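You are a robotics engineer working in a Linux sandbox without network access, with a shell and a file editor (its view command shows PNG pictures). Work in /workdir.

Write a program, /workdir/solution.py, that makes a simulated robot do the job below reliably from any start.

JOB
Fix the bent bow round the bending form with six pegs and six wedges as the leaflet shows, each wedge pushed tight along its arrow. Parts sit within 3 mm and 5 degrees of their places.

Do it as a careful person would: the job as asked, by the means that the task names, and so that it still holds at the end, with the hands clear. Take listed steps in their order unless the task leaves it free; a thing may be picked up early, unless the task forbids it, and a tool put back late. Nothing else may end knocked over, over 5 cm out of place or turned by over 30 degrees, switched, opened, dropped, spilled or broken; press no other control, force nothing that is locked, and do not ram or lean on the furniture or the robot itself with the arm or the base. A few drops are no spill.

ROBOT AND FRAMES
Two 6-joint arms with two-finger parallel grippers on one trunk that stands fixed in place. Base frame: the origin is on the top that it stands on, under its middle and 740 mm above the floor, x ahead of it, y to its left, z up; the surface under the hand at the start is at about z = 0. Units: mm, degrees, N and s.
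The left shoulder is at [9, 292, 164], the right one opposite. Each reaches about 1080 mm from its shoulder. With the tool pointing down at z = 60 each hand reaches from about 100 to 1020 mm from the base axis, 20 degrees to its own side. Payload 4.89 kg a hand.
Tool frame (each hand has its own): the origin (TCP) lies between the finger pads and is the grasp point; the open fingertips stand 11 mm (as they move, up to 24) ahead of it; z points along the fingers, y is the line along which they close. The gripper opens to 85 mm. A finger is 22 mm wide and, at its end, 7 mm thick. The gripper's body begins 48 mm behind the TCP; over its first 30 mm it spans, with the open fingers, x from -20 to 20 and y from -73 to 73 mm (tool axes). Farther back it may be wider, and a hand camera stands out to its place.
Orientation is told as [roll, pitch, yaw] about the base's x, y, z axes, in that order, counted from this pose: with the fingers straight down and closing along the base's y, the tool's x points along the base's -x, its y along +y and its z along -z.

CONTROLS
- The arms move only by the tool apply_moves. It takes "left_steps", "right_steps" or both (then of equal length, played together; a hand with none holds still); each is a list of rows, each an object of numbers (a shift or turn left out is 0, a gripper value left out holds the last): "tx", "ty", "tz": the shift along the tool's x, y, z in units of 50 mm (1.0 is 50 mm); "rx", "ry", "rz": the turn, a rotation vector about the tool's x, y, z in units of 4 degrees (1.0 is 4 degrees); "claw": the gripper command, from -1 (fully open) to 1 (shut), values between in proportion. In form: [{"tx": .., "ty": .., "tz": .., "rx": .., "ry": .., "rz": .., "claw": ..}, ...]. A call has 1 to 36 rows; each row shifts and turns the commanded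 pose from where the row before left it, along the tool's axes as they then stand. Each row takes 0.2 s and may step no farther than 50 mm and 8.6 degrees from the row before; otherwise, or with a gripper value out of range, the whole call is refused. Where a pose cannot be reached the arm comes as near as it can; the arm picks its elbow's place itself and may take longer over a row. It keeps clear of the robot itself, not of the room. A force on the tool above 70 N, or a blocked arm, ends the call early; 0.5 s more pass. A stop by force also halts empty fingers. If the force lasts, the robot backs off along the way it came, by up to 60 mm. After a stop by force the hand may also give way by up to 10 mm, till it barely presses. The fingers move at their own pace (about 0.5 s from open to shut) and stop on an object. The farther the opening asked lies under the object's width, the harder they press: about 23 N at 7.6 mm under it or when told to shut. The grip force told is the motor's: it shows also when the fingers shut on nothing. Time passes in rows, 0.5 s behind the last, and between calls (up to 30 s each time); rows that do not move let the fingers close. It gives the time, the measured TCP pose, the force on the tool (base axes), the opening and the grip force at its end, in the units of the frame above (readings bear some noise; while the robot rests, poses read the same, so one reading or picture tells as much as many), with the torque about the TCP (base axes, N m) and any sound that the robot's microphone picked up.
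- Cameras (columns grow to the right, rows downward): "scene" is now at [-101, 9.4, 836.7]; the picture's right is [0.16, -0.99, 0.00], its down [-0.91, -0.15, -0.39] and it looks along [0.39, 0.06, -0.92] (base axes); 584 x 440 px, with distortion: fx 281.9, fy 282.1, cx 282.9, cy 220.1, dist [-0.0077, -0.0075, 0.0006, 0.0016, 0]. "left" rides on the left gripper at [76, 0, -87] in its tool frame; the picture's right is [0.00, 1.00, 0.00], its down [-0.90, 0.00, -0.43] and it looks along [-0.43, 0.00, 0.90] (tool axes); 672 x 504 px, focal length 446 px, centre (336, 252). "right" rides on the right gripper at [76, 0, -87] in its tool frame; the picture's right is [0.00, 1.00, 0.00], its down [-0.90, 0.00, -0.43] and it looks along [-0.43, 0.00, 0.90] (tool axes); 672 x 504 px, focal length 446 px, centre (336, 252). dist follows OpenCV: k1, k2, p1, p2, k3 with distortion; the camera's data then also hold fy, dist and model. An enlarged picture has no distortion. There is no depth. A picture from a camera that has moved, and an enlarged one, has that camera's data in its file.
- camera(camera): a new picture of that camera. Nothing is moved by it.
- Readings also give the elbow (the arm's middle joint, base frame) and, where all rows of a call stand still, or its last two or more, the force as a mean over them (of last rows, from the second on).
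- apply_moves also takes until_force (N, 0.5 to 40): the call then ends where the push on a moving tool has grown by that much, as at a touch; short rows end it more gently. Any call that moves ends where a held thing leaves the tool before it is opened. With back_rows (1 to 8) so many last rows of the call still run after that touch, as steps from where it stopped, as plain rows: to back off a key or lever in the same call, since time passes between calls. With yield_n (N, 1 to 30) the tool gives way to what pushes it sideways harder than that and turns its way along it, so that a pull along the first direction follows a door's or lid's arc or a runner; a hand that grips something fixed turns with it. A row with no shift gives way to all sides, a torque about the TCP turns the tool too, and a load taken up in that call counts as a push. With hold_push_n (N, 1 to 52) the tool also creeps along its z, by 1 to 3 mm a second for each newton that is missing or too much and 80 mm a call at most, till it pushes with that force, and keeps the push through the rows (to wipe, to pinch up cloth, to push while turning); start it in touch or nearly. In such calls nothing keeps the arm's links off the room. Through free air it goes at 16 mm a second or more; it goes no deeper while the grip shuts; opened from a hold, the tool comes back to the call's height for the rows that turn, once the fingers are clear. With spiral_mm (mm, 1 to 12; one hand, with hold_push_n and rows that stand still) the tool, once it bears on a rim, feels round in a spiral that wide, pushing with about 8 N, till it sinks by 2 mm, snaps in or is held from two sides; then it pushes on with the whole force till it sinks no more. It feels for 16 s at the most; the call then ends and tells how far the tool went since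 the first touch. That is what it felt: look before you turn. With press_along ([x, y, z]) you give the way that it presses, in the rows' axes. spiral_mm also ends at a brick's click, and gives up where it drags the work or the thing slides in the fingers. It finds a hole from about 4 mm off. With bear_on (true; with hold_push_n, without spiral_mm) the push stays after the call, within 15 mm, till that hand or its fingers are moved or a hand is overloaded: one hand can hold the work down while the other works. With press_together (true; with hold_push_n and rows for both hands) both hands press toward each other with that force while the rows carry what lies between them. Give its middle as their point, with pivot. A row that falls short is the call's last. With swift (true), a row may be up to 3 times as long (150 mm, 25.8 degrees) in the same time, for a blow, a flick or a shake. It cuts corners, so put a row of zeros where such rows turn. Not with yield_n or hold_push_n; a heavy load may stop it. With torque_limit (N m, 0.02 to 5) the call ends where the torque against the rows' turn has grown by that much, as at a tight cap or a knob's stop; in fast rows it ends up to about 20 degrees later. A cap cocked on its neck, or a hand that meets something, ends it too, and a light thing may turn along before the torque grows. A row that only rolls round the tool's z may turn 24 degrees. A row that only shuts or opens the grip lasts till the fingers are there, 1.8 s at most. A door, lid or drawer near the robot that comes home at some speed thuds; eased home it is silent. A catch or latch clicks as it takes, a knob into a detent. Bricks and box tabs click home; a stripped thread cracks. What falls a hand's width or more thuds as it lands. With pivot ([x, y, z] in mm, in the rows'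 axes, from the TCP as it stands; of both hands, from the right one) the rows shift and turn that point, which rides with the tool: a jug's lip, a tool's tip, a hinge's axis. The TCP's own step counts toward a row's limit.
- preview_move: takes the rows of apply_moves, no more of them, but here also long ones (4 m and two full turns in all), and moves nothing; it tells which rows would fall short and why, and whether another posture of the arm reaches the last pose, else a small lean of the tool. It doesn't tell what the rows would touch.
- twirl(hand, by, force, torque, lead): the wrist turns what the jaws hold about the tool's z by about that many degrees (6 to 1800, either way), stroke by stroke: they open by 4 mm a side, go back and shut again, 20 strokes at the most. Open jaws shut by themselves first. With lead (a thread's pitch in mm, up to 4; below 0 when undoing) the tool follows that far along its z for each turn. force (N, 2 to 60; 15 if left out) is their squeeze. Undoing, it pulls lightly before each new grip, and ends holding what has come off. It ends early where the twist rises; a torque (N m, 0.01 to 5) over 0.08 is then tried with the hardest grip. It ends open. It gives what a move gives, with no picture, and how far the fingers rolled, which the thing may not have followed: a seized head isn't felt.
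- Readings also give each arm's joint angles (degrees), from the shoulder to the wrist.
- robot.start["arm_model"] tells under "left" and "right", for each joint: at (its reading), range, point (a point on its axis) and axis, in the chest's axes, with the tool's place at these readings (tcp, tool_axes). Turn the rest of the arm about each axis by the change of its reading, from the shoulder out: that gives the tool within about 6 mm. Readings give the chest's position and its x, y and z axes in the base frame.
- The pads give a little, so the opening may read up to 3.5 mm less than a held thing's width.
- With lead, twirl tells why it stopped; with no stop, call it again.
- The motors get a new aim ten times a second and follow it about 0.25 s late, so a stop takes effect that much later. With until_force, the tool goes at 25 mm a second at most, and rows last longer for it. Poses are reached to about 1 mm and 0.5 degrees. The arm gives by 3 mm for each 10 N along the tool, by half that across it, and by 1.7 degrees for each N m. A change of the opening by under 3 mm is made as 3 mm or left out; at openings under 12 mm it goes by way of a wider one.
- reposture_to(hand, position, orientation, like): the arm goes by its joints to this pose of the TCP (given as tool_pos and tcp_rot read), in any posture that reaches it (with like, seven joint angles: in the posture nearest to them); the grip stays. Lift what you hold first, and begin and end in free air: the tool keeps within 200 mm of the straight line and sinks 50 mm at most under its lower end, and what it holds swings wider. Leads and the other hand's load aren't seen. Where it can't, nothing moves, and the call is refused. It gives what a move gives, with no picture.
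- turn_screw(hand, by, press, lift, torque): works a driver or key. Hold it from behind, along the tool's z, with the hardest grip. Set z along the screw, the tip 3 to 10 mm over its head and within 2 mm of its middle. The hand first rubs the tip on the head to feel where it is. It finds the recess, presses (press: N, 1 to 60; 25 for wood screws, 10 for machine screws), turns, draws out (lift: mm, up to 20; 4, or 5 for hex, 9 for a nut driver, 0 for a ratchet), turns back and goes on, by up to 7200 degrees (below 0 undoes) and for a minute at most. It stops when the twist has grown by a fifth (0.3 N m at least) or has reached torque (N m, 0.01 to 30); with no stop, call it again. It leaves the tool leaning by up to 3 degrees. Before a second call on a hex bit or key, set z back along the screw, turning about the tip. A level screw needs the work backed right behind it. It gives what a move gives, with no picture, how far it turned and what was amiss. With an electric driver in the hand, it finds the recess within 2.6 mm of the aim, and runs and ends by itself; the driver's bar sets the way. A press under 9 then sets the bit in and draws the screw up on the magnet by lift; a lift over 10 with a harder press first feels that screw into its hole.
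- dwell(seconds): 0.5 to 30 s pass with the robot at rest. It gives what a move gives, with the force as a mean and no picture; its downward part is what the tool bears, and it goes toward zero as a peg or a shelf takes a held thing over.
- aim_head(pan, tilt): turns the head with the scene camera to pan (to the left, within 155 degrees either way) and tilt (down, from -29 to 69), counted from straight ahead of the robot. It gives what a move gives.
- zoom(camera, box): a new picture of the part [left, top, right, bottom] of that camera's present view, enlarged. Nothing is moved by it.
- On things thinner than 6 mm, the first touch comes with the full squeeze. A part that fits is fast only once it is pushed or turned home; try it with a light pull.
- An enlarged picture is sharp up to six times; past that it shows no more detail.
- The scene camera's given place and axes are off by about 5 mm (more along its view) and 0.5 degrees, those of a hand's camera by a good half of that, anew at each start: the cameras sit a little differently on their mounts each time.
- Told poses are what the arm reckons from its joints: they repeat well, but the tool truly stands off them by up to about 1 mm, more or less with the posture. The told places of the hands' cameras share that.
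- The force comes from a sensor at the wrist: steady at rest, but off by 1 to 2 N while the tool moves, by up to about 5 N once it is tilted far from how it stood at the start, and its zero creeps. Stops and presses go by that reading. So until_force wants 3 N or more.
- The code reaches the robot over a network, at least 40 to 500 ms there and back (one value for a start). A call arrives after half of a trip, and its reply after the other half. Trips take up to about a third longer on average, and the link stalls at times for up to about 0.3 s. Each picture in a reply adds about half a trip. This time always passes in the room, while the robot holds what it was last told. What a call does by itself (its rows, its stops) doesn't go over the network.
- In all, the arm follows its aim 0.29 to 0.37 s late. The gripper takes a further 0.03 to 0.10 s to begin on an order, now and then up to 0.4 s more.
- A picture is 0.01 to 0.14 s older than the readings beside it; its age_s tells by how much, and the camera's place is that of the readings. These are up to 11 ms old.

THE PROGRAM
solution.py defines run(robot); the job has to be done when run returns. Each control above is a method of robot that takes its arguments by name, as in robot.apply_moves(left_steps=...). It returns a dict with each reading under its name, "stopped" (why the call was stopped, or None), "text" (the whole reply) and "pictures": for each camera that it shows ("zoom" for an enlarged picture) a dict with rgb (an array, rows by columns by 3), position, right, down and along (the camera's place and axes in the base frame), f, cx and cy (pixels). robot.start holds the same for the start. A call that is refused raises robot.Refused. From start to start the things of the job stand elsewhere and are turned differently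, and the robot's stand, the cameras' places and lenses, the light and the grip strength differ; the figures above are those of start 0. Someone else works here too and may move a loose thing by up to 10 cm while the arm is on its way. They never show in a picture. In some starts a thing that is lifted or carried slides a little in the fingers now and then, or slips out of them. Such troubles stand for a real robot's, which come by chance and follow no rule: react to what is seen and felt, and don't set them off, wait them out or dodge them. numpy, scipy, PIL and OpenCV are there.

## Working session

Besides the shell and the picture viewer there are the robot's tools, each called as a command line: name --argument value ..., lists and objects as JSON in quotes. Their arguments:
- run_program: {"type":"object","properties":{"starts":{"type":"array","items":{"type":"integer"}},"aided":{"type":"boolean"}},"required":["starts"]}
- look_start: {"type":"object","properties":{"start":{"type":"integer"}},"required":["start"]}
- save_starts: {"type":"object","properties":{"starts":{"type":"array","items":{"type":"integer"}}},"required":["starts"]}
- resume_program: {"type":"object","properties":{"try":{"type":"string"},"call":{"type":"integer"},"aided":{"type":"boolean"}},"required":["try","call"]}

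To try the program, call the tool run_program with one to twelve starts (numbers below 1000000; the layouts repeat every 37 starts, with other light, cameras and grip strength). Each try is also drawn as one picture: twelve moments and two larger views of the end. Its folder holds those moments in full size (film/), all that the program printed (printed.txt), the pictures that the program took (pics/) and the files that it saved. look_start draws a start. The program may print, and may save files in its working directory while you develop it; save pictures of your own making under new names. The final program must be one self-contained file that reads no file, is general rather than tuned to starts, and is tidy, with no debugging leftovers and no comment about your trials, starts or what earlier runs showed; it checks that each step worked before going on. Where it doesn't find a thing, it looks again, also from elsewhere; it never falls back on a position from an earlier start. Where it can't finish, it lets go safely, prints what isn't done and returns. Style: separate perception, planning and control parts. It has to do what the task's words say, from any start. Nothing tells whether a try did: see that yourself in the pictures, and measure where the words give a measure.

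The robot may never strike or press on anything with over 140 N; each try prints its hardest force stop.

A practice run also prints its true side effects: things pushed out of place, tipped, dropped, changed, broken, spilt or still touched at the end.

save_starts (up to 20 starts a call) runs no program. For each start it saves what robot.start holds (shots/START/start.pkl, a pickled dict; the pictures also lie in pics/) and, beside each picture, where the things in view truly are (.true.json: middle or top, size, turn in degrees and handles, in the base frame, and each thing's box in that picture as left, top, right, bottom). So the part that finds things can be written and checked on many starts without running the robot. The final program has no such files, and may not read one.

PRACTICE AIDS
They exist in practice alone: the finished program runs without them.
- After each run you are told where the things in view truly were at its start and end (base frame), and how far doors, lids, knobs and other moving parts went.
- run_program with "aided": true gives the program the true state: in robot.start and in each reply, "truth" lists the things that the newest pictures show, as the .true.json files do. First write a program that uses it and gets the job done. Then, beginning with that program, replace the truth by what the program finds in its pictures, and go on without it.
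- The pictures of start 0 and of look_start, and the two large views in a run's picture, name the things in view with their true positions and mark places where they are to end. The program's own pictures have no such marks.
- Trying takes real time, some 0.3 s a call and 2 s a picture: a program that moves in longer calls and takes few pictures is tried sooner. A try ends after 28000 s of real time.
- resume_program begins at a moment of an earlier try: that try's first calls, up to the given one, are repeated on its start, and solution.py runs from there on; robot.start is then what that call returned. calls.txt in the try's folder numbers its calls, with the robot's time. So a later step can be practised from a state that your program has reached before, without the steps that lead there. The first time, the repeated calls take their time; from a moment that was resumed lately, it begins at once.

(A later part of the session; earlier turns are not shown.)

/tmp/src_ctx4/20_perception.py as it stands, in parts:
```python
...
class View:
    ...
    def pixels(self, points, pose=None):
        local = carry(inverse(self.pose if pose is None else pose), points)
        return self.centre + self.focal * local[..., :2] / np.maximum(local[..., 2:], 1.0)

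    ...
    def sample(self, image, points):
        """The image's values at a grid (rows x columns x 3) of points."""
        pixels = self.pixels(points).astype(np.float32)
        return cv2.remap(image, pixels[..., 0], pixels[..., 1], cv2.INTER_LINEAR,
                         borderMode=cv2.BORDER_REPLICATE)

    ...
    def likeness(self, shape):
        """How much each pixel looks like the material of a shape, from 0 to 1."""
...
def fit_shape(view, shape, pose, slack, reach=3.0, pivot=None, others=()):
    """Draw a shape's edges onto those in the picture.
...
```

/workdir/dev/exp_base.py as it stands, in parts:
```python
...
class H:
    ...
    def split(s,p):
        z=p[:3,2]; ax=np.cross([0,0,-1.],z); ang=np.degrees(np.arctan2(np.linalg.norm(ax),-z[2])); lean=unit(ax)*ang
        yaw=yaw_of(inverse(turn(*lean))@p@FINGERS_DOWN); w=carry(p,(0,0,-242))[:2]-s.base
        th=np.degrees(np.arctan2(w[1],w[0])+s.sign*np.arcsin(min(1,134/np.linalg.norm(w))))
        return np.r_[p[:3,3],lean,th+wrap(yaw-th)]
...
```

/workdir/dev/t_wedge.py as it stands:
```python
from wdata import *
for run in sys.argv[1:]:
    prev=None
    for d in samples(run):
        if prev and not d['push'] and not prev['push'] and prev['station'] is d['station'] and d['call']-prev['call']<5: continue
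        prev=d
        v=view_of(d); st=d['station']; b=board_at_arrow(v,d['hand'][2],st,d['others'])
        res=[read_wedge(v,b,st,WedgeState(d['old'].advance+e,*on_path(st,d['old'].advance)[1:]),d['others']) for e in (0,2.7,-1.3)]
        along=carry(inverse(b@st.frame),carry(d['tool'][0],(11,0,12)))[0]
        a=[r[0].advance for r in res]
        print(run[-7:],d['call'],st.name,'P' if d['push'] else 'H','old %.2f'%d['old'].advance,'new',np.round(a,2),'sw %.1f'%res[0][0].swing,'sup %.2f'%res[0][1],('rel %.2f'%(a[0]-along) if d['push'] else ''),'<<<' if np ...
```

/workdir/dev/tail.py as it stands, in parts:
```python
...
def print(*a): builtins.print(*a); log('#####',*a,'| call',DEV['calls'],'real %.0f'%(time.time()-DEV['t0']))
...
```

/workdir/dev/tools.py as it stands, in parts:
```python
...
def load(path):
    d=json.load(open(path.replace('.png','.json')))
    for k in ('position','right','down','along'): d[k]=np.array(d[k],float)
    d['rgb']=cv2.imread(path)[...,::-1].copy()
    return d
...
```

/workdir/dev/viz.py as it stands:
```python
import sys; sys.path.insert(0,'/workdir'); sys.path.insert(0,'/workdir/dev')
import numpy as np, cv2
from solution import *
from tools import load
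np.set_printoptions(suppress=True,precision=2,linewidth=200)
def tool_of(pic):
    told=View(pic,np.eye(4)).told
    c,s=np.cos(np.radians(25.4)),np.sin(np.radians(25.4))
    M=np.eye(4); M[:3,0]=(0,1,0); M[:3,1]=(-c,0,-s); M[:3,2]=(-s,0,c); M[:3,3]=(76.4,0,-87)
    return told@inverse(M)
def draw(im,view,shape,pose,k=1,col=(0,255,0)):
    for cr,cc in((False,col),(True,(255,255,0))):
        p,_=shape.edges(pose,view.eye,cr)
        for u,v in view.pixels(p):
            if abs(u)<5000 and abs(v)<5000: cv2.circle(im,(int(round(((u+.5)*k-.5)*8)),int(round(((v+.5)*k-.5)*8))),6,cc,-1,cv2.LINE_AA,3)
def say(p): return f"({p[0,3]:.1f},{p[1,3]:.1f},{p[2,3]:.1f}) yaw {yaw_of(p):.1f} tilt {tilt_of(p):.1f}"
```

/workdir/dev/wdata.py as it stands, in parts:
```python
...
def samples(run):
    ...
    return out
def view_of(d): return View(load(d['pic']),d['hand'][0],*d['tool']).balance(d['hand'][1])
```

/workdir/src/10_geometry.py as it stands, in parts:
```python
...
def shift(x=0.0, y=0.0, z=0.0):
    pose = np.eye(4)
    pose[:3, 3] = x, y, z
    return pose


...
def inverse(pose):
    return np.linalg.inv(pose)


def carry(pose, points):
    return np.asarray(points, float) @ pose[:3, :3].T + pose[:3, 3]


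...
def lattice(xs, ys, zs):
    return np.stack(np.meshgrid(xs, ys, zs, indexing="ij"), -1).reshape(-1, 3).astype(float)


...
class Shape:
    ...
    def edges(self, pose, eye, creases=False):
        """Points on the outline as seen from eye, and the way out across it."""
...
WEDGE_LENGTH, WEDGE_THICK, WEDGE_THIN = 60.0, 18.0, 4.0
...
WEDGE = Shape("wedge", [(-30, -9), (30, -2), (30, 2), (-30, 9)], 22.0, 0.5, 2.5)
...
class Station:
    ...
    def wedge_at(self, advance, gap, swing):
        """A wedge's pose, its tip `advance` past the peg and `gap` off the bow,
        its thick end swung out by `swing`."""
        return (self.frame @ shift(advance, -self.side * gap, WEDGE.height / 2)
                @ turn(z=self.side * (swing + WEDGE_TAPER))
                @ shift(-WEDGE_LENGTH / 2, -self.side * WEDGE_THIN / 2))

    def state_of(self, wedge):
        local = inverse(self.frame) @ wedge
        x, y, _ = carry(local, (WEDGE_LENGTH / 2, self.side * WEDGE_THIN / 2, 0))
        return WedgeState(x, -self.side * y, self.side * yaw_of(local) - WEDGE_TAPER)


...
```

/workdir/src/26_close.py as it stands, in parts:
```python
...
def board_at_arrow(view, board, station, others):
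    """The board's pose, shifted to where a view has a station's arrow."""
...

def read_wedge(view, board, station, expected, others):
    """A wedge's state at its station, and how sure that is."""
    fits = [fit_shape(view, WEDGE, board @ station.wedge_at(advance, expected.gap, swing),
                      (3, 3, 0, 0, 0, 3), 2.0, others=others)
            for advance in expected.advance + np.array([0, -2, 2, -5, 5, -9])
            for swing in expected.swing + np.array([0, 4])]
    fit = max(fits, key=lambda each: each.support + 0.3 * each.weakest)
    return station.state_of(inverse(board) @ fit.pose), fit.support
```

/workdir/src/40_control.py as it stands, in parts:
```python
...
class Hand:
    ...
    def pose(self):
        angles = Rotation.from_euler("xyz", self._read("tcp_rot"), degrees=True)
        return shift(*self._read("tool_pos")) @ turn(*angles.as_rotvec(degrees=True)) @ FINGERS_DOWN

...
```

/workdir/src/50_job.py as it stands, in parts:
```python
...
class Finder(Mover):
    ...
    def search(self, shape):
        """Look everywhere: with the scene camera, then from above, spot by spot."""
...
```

View /tmp/m.png

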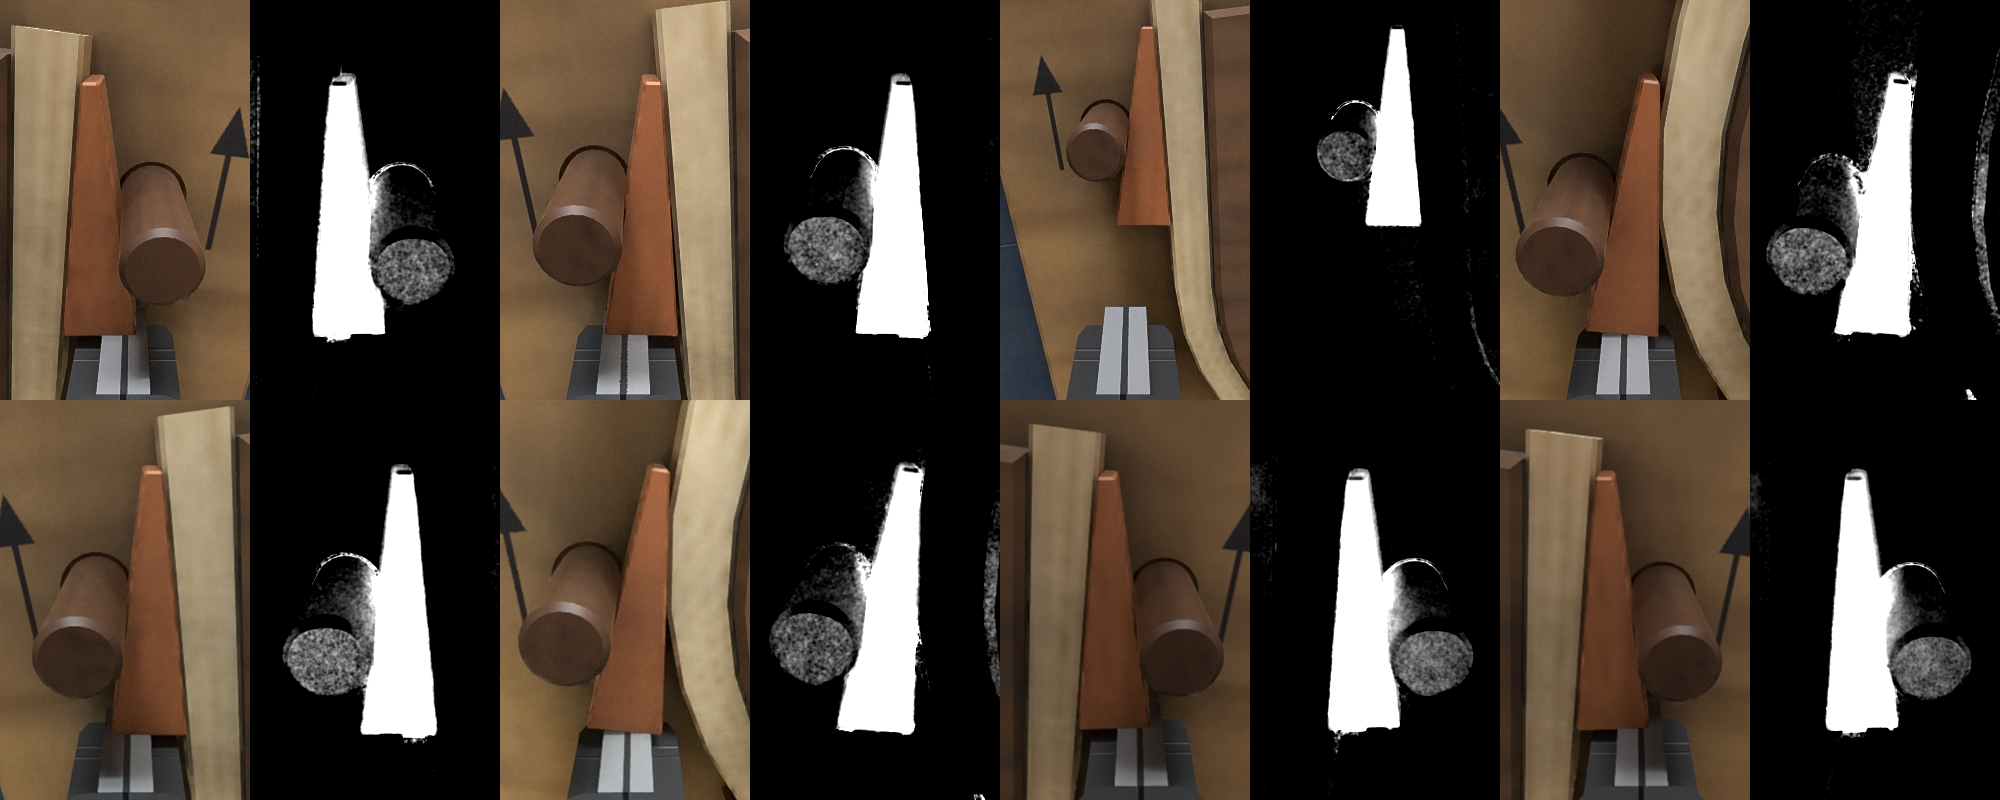

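```bash
cd /workdir && python3 - <<'EOF'
import re
p='src/26_close.py'; s=open(p).read()
i=s.index('def read_wedge')
s=s[:i]+'''def end_contrast(view, pose):
    """How sharply a wedge's colour stops at its two ends, were it at this pose."""
    points, across = WEDGE.edges(pose, view.eye)
    steps = across * np.reshape([0.3, 0.8, 2.0], (-1, 1, 1))
    image, along = view.likeness(WEDGE), across @ pose[:3, 0]
    drop = (view.sample(image, points - steps) - view.sample(image, points + steps)).mean(0)
    return sum(drop[end].mean() for end in (along > 0.7, along < -0.7) if end.any())


def read_wedge(view, board, station, expected, others):
    """A wedge's state at its station, and how sure that is."""
    fits = [fit_shape(view, WEDGE, board @ station.wedge_at(advance, expected.gap, swing),
                      (3, 3, 0, 0, 0, 3), 2.0, others=others)
            for advance in expected.advance + np.array([0, 4, -4, -8])
            for swing in expected.swing + np.array([0, 4])]
    rough = max(fits, key=lambda fit: fit.support + 0.3 * fit.weakest).pose
    slid = max((rough @ shift(x=slide) for slide in np.arange(-10, 10, 0.25)),
               key=lambda pose: end_contrast(view, pose))
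    fit = fit_shape(view, WEDGE, slid, (0.3, 1.5, 0, 0, 0, 2), 1.5, slid, others)
    return station.state_of(inverse(board) @ fit.pose), fit.support


'''
open(p,'w').write(s)
EOF
cd dev && time python3 t_wedge.py ../runs/018_start22 ../runs/018_start0 ../runs/018_start8 ../runs/018_start12 ../runs/017_start14 > /tmp/w1.txt; grep -c . /tmp/w1.txt; grep -E "<<<" /tmp/w1.txt; awk '{print}' /tmp/w1.txt | python3 -c "
import sys,re,numpy as np
R=[(l.split()[4],float(re.search(r'old (\S+)',l)[1]),float(re.search(r'new \[ *(\S+)',l)[1])) for l in sys.stdin]
for k in 'PH':
    d=np.array([n-o for a,o,n in R if a==k and abs(n-o)<1]); print(k,len(d),d.mean(),d.std())
"
```

```text
220
start22 391 right leg P old 21.82 new [23.7  23.91 23.91] sw 1.8 sup 0.77 rel 57.81 <<<
start22 393 right leg P old 26.19 new [28.05 28.13 28.13] sw 0.5 sup 0.82 rel 58.16 <<<
_start0 380 right leg P old 25.18 new [27.2  27.15 27.15] sw 0.7 sup 0.76 rel 59.48 <<<
_start0 382 right leg P old 28.48 new [26.92 28.61 28.61] sw 0.5 sup 0.67 rel 57.61 <<<
_start0 419 right shoulder P old 19.75 new [25.19 25.18 25.18] sw 4.7 sup 0.78 rel 59.73 <<<
_start8 247 left leg P old 21.61 new [23.45 23.34 23.34] sw 1.4 sup 0.70 rel 57.62 <<<
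_start8 249 left leg P old 26.35 new [28.23 28.21 28.21] sw 0.2 sup 0.74 rel 57.64 <<<
_start8 251 left leg P old 27.10 new [28.57 28.62 28.62] sw 0.2 sup 0.75 rel 57.45 <<<
_start8 253 left leg P old 27.78 new [29.19 29.06 29.06] sw 1.0 sup 0.78 rel 57.48 <<<
start14 271 left leg P old 25.98 new [24.67 24.8  24.8 ] sw 0.4 sup 0.86 rel 56.47 <<<
start14 273 left leg P old 26.95 new [25.8  25.83 25.83] sw -0.1 sup 0.89 rel 56.70 <<<
start14 277 left leg P old 28.31 new [27.4  27.14 27.14] sw 0.0 sup 0.85 rel 57.07 <<<
start14 281 left leg P old 28.85 new [28.5  28.02 28.02] sw 0.4 sup 0.86 rel 57.08 <<<
start14 283 left leg P old 29.47 new [28.91 29.11 29.11] sw -0.0 sup 0.90 rel 56.83 <<<
start14 285 left leg P old 29.84 new [29.32 29.3  29.3 ] sw 0.5 sup 0.89 rel 58.85 <<<
start14 410 right leg P old 23.80 new [23.26 23.17 23.17] sw 1.6 sup 0.80 rel 57.45 <<<
start14 416 right leg P old 26.13 new [27.07 27.06 27.06] sw 0.7 sup 0.77 rel 57.56 <<<
start14 422 right leg P old 28.60 new [28.23 28.88 28.88] sw 0.4 sup 0.82 rel 56.97 <<<
start14 518 right shoulder P old 28.48 new [28.57 28.26 28.26] sw -2.2 sup 0.92 rel 61.24 <<<
P 119 0.034369747899159725 0.24710981009355787
H 90 -0.13955555555555552 0.10361157283185786
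real	1m19.626s
user	1m19.191s
sys	0m0.492s
```

```bash
cd /workdir && python3 - <<'EOF'
p='src/26_close.py'; s=open(p).read()
i=s.index('    slid = max((rough')
s=s[:i]+'''    fits = [fit_shape(view, WEDGE, rough @ shift(x=slide), (1, 2, 0, 0, 0, 2), 1.5, rough, others)
            for slide in np.arange(-7, 7.1, 1.0)]
    fit = max(fits, key=lambda fit: fit.support + 0.3 * end_contrast(view, fit.pose))
    return station.state_of(inverse(board) @ fit.pose), fit.support


'''
open(p,'w').write(s)
EOF
cd dev && time python3 t_wedge.py ../runs/018_start22 ../runs/018_start0 ../runs/018_start8 ../runs/018_start12 ../runs/017_start14 > /tmp/w2.txt; grep -c . /tmp/w2.txt; grep -E "<<<" /tmp/w2.txt; grep "start14.*left leg" /tmp/w2.txt
```

```text
220
start22 391 right leg P old 21.82 new [23.85 23.85 23.85] sw 1.4 sup 0.77 rel 57.96 <<<
start22 393 right leg P old 26.19 new [28.03 28.02 28.02] sw 0.4 sup 0.82 rel 58.13 <<<
_start0 380 right leg P old 25.18 new [27.12 27.14 27.14] sw 0.7 sup 0.76 rel 59.40 <<<
_start0 419 right shoulder P old 19.75 new [25.32 25.32 25.32] sw 4.7 sup 0.77 rel 59.86 <<<
_start8 247 left leg P old 21.61 new [23.39 23.36 23.36] sw 1.3 sup 0.71 rel 57.56 <<<
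_start8 249 left leg P old 26.35 new [28.24 28.25 28.25] sw 0.1 sup 0.75 rel 57.65 <<<
_start8 251 left leg P old 27.10 new [28.74 28.68 28.68] sw 0.1 sup 0.74 rel 57.62 <<<
_start8 253 left leg P old 27.78 new [29.29 29.2  29.2 ] sw 1.1 sup 0.78 rel 57.58 <<<
start14 233 left crown P old 27.27 new [27.79 27.85 27.85] sw 2.7 sup 0.92 rel 59.19 <<<
start14 271 left leg P old 25.98 new [24.89 24.78 24.78] sw 0.5 sup 0.87 rel 56.69 <<<
start14 273 left leg P old 26.95 new [25.79 25.82 25.82] sw -0.1 sup 0.89 rel 56.69 <<<
start14 275 left leg P old 27.33 new [26.49 26.42 26.42] sw -0.0 sup 0.88 rel 56.21 <<<
start14 277 left leg P old 28.31 new [27.1 28.2 28.2] sw -0.2 sup 0.87 rel 56.77 <<<
start14 279 left leg P old 28.61 new [27.69 27.66 27.66] sw -0.1 sup 0.88 rel 56.74 <<<
start14 281 left leg P old 28.85 new [27.83 27.73 27.73] sw -0.1 sup 0.89 rel 56.42 <<<
start14 283 left leg P old 29.47 new [28.41 28.41 28.41] sw 0.1 sup 0.90 rel 56.33 <<<
start14 285 left leg P old 29.84 new [29.23 29.24 29.24] sw 0.4 sup 0.88 rel 58.76 <<<
start14 422 right leg P old 28.60 new [28.77 27.86 27.86] sw 0.8 sup 0.83 rel 57.51 <<<
start14 516 right shoulder P old 28.18 new [28.69 28.68 28.68] sw -1.4 sup 0.89 rel 58.83 <<<
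start14 269 left leg P old 23.79 new [23.79 23.77 23.77] sw 2.2 sup 0.88 rel 57.63 
start14 271 left leg P old 25.98 new [24.89 24.78 24.78] sw 0.5 sup 0.87 rel 56.69 <<<
start14 273 left leg P old 26.95 new [25.79 25.82 25.82] sw -0.1 sup 0.89 rel 56.69 <<<
start14 275 left leg P old 27.33 new [26.49 26.42 26.42] sw -0.0 sup 0.88 rel 56.21 <<<
start14 277 left leg P old 28.31 new [27.1 28.2 28.2] sw -0.2 sup 0.87 rel 56.77 <<<
start14 279 left leg P old 28.61 new [27.69 27.66 27.66] sw -0.1 sup 0.88 rel 56.74 <<<
start14 281 left leg P old 28.85 new [27.83 27.73 27.73] sw -0.1 sup 0.89 rel 56.42 <<<
start14 283 left leg P old 29.47 new [28.41 28.41 28.41] sw 0.1 sup 0.90 rel 56.33 <<<
start14 285 left leg P old 29.84 new [29.23 29.24 29.24] sw 0.4 sup 0.88 rel 58.76 <<<
start14 292 left leg P old 29.84 new [29.66 29.66 29.66] sw 0.6 sup 0.89 rel 72.08 
start14 342 left leg P old 28.39 new [27.99 27.99 27.99] sw 0.8 sup 0.88 rel 70.43 
start14 386 left leg P old 27.55 new [27.31 27.31 27.31] sw 0.7 sup 0.89 rel 69.95 
start14 431 left leg P old 26.90 new [26.76 26.75 26.75] sw 0.5 sup 0.88 rel 69.01 
start14 525 left leg P old 26.98 new [26.65 26.65 26.65] sw 0.1 sup 0.88 rel 68.46 
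start14 545 left leg H old 27.03 new [26.63 26.71 26.71] sw 0.5 sup 0.86  
start14 565 left leg H old 26.84 new [26.7  26.68 26.68] sw 0.6 sup 0.87  
start14 585 left leg H old 26.89 new [26.7  26.58 26.58] sw 0.1 sup 0.89  
real	2m53.091s
user	2m52.513s
sys	0m0.644s
```

```bash
cd /workdir/dev && cat > t_wedge3.py <<'EOF'
from wdata import *
from viz import draw
ims=[];ims2=[]
for run,calls in (('017_start14',(273,283,285,292,422)),('018_start8',(253,))):
    for d in samples('../runs/'+run):
        if d['call'] not in calls: continue
        v=view_of(d); st=d['station']; b=board_at_arrow(v,d['hand'][2],st,d['others'])
        s,_=read_wedge(v,b,st,d['old'],d['others']); p=b@st.wedge_at(*s)
        k=5; im=cv2.resize(load(d['pic'])['rgb'][...,::-1],None,fx=k,fy=k,interpolation=cv2.INTER_CUBIC); draw(im,v,WEDGE,p,k)
        lk=cv2.resize(np.dstack([(v.likeness(WEDGE)*255).astype(np.uint8)]*3),None,fx=k,fy=k); draw(lk,v,WEDGE,p,k,(0,0,255))
        col=[]
        for x in (30,-30):
            u,w=(v.pixels(carry(p,(x,0,11)))*k).astype(int)
            for I in (im,lk): col.append(cv2.getRectSubPix(I,(320,220),(float(u),float(w))))
        ims.append(np.vstack(col)); print(d['call'],s,d['old'])
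cv2.imwrite('/tmp/m.png',np.hstack(ims))
EOF
python3 t_wedge3.py
```

```text
273 WedgeState(advance=np.float64(25.73194439827104), gap=np.float64(-0.046139023060141504), swing=np.float64(-0.04493189675104947)) WedgeState(advance=26.95, gap=-0.3, swing=0.52)
283 WedgeState(advance=np.float64(28.37021181992177), gap=np.float64(-0.17104037865397892), swing=np.float64(-0.0051524265580011885)) WedgeState(advance=29.47, gap=-0.49, swing=0.66)
285 WedgeState(advance=np.float64(29.248547730306964), gap=np.float64(-0.18960370046201014), swing=np.float64(0.39808600771798375)) WedgeState(advance=29.84, gap=-0.32, swing=0.52)
292 WedgeState(advance=np.float64(29.666607400325272), gap=np.float64(-0.19987058761562793), swing=np.float64(0.5750737553715233)) WedgeState(advance=29.84, gap=-0.35, swing=0.72)
422 WedgeState(advance=np.float64(28.442497944151846), gap=np.float64(-0.6588466556295769), swing=np.float64(0.9196295824367953)) WedgeState(advance=28.6, gap=-0.68, swing=0.96)
253 WedgeState(advance=np.float64(29.140493765064026), gap=np.float64(-0.464747318013635), swing=np.float64(1.0509157236092204)) WedgeState(advance=27.78, gap=0.25, swing=-0.06)
```

View /tmp/m.png

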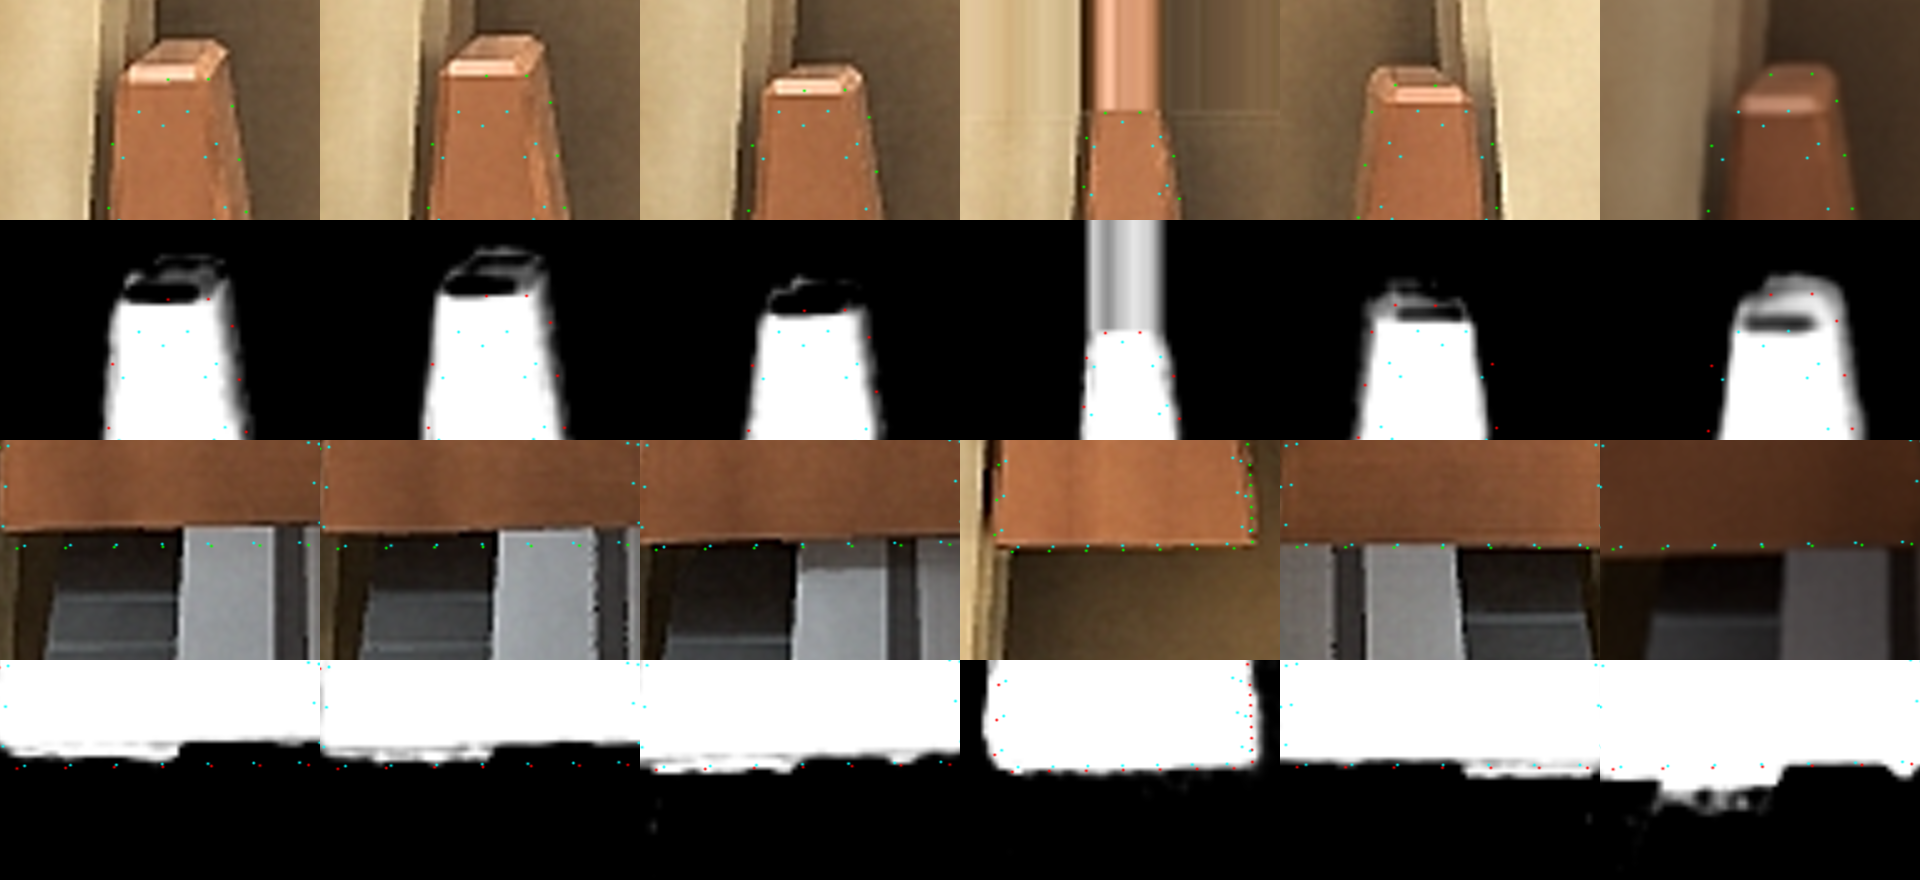

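```bash
cd /workdir && python3 - <<'EOF'
p='src/26_close.py'; s=open(p).read()
i=s.index('def end_contrast')
s=s[:i]+'''def rear_contrast(view, pose):
    """How sharply a wedge's colour stops at its thick end, were it at this pose."""
    edge = lattice([-WEDGE_LENGTH / 2], np.arange(-6, 7, 2), [WEDGE.height / 2])
    steps = lattice((0.3, 0.8, 2.0, 5.0), [0], [0])[:, None]
    image = view.likeness(WEDGE)
    return (view.sample(image, carry(pose, edge + steps))
            - view.sample(image, carry(pose, edge - steps))).mean()


def read_wedge(view, board, station, expected, others):
    """A wedge's state at its station, and how sure that is."""
    fits = [fit_shape(view, WEDGE, board @ station.wedge_at(advance, expected.gap, swing),
                      (3, 3, 0, 0, 0, 3), 2.0, others=others)
            for advance in expected.advance + np.array([0, 4, -4, -8])
            for swing in expected.swing + np.array([0, 4])]
    rough = max(fits, key=lambda fit: fit.support + 0.3 * fit.weakest).pose
    slid = max((rough @ shift(x=slide) for slide in np.arange(-10, 10, 0.25)),
               key=lambda pose: rear_contrast(view, pose))
    fit = fit_shape(view, WEDGE, slid, (0.5, 2, 0, 0, 0, 2), 1.5, slid, others)
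    return station.state_of(inverse(board) @ fit.pose), fit.support


'''
open(p,'w').write(s)
EOF
cd dev && sed -i "s/def view_of(d): return View(load(d\['pic'\]),d\['hand'\]\[0\],\*d\['tool'\])/def view_of(d): return View(load(d['pic']),d['hand'][0])/" wdata.py && time python3 t_wedge.py ../runs/018_start22 ../runs/018_start0 ../runs/018_start8 ../runs/018_start12 ../runs/017_start14 > /tmp/w3.txt; grep -c . /tmp/w3.txt; grep -E "<<<" /tmp/w3.txt; grep "start14.*left leg" /tmp/w3.txt; grep -E "start(22|0|8|12)" /tmp/w3.txt | awk '{k=$3$4; if (p=="P" && $5=="H" && k==pk) print pl "\n" $0; p=$5; pk=k; pl=$0}' | cut -c1-100
```

```text
220
start22 391 right leg P old 21.82 new [24.06 24.08 24.05] sw 1.5 sup 0.78 rel 58.17 <<<
start22 393 right leg P old 26.19 new [28.32 28.33 28.33] sw 0.7 sup 0.81 rel 58.43 <<<
_start0 380 right leg P old 25.18 new [27.33 27.32 27.32] sw 0.7 sup 0.76 rel 59.61 <<<
_start0 419 right shoulder P old 19.75 new [25.32 25.32 25.32] sw 4.7 sup 0.77 rel 59.87 <<<
_start8 247 left leg P old 21.61 new [23.06 23.12 23.12] sw 1.4 sup 0.71 rel 57.23 <<<
_start8 249 left leg P old 26.35 new [28.1  28.13 28.1 ] sw 0.6 sup 0.76 rel 57.51 <<<
_start8 251 left leg P old 27.10 new [28.2 28.6 28.6] sw 0.1 sup 0.77 rel 57.08 <<<
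_start8 253 left leg P old 27.78 new [29.22 29.2  29.2 ] sw 1.0 sup 0.78 rel 57.51 <<<
start14 373 right crown P old 28.18 new [28.82 28.81 28.81] sw -1.2 sup 0.90 rel 58.26 <<<
start14 416 right leg P old 26.13 new [27.09 27.07 27.07] sw 0.9 sup 0.77 rel 57.58 <<<
start14 418 right leg P old 27.30 new [27.97 27.93 27.93] sw 0.7 sup 0.80 rel 58.10 <<<
start14 269 left leg P old 23.79 new [23.69 23.71 23.71] sw 2.2 sup 0.88 rel 57.53 
start14 271 left leg P old 25.98 new [25.83 25.81 25.81] sw 0.6 sup 0.86 rel 57.62 
start14 273 left leg P old 26.95 new [27.02 27.   27.  ] sw 0.3 sup 0.88 rel 57.92 
start14 275 left leg P old 27.33 new [27.6  27.68 27.68] sw 0.3 sup 0.88 rel 57.33 
start14 277 left leg P old 28.31 new [28.08 28.09 28.09] sw 0.2 sup 0.89 rel 57.75 
start14 279 left leg P old 28.61 new [28.5  28.49 28.49] sw 0.3 sup 0.88 rel 57.56 
start14 281 left leg P old 28.85 new [28.87 28.78 28.78] sw 0.3 sup 0.89 rel 57.46 
start14 283 left leg P old 29.47 new [29.65 29.73 29.73] sw 0.6 sup 0.87 rel 57.56 
start14 285 left leg P old 29.84 new [29.8  29.78 29.78] sw 0.5 sup 0.90 rel 59.33 
start14 292 left leg P old 29.84 new [29.86 29.85 29.85] sw 0.7 sup 0.89 rel 72.28 
start14 342 left leg P old 28.39 new [28.33 28.33 28.33] sw 0.8 sup 0.90 rel 70.77 
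start14 386 left leg P old 27.55 new [27.44 27.45 27.45] sw 0.8 sup 0.89 rel 70.08 
start14 431 left leg P old 26.90 new [26.92 26.91 26.91] sw 0.5 sup 0.89 rel 69.17 
start14 525 left leg P old 26.98 new [26.93 26.93 26.93] sw 0.2 sup 0.89 rel 68.74 
start14 545 left leg H old 27.03 new [26.98 26.97 26.97] sw 0.5 sup 0.88  
start14 565 left leg H old 26.84 new [26.96 26.96 26.96] sw 0.8 sup 0.87  
start14 585 left leg H old 26.89 new [26.9  26.91 26.91] sw 0.1 sup 0.89  
start22 225 left crown P old 28.49 new [28.73 28.75 28.75] sw -0.3 sup 0.90 rel 60.08 
start22 229 left crown H old 28.90 new [28.78 28.78 28.78] sw -0.5 sup 0.92  
start22 281 left leg P old 27.98 new [28.16 28.15 28.15] sw 0.6 sup 0.84 rel 58.13 
start22 285 left leg H old 28.14 new [28.06 28.06 28.06] sw 0.8 sup 0.89  
start22 312 left shoulder P old 28.35 new [28.55 28.54 28.54] sw 0.1 sup 0.92 rel 59.69 
start22 316 left shoulder H old 28.45 new [28.34 28.36 28.36] sw 0.1 sup 0.91  
start22 354 right crown P old 28.07 new [28.33 28.33 28.33] sw -0.6 sup 0.90 rel 58.53 
start22 358 right crown H old 28.24 new [28.2 28.2 28.2] sw -0.9 sup 0.91  
start22 395 right leg P old 28.79 new [28.92 28.91 28.91] sw 0.9 sup 0.84 rel 58.52 
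start22 399 right leg H old 28.80 new [28.84 28.84 28.84] sw 0.5 sup 0.84  
start22 438 right shoulder P old 27.86 new [28.2  28.24 28.26] sw 0.1 sup 0.90 rel 58.92 
start22 442 right shoulder H old 28.18 new [28.1  28.11 28.11] sw 0.0 sup 0.90  
_start0 240 left crown P old 28.06 new [28.27 28.28 28.28] sw -1.5 sup 0.91 rel 59.94 
_start0 244 left crown H old 28.45 new [28.27 28.33 28.33] sw -1.8 sup 0.89  
_start0 270 left leg P old 27.77 new [27.92 27.91 27.91] sw 0.6 sup 0.84 rel 59.10 
_start0 274 left leg H old 27.79 new [27.72 27.72 27.72] sw 0.8 sup 0.87  
_start0 300 left shoulder P old 28.12 new [28.42 28.42 28.42] sw -0.5 sup 0.87 rel 60.34 
_start0 304 left shoulder H old 28.38 new [28.34 28.33 28.33] sw -1.1 sup 0.89  
_start0 339 right crown P old 28.25 new [28.62 28.61 28.61] sw -0.4 sup 0.88 rel 60.00 
_start0 343 right crown H old 28.64 new [28.55 28.55 28.55] sw -0.9 sup 0.90  
_start0 382 right leg P old 28.48 new [28.63 28.62 28.62] sw 1.3 sup 0.82 rel 59.32 
_start0 386 right leg H old 28.64 new [28.56 28.56 28.56] sw 0.8 sup 0.82  
_start0 421 right shoulder P old 28.95 new [29.33 29.33 29.33] sw 2.4 sup 0.84 rel 59.22 
_start0 425 right shoulder H old 29.63 new [29.55 29.55 29.55] sw -0.0 sup 0.91  
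_start8 223 left crown P old 28.32 new [28.49 28.48 28.48] sw -0.1 sup 0.86 rel 58.65 
_start8 227 left crown H old 28.60 new [28.41 28.41 28.41] sw -0.8 sup 0.85  
_start8 253 left leg P old 27.78 new [29.22 29.2  29.2 ] sw 1.0 sup 0.78 rel 57.51 <<<
_start8 257 left leg H old 29.29 new [29.22 29.21 29.21] sw 0.5 sup 0.84  
start12 222 left crown P old 28.85 new [29.14 29.13 29.13] sw -2.8 sup 0.88 rel 59.66 
start12 226 left crown H old 29.11 new [28.97 28.97 28.97] sw -2.7 sup 0.91  
real	1m18.289s
user	1m17.527s
sys	0m0.620s
```

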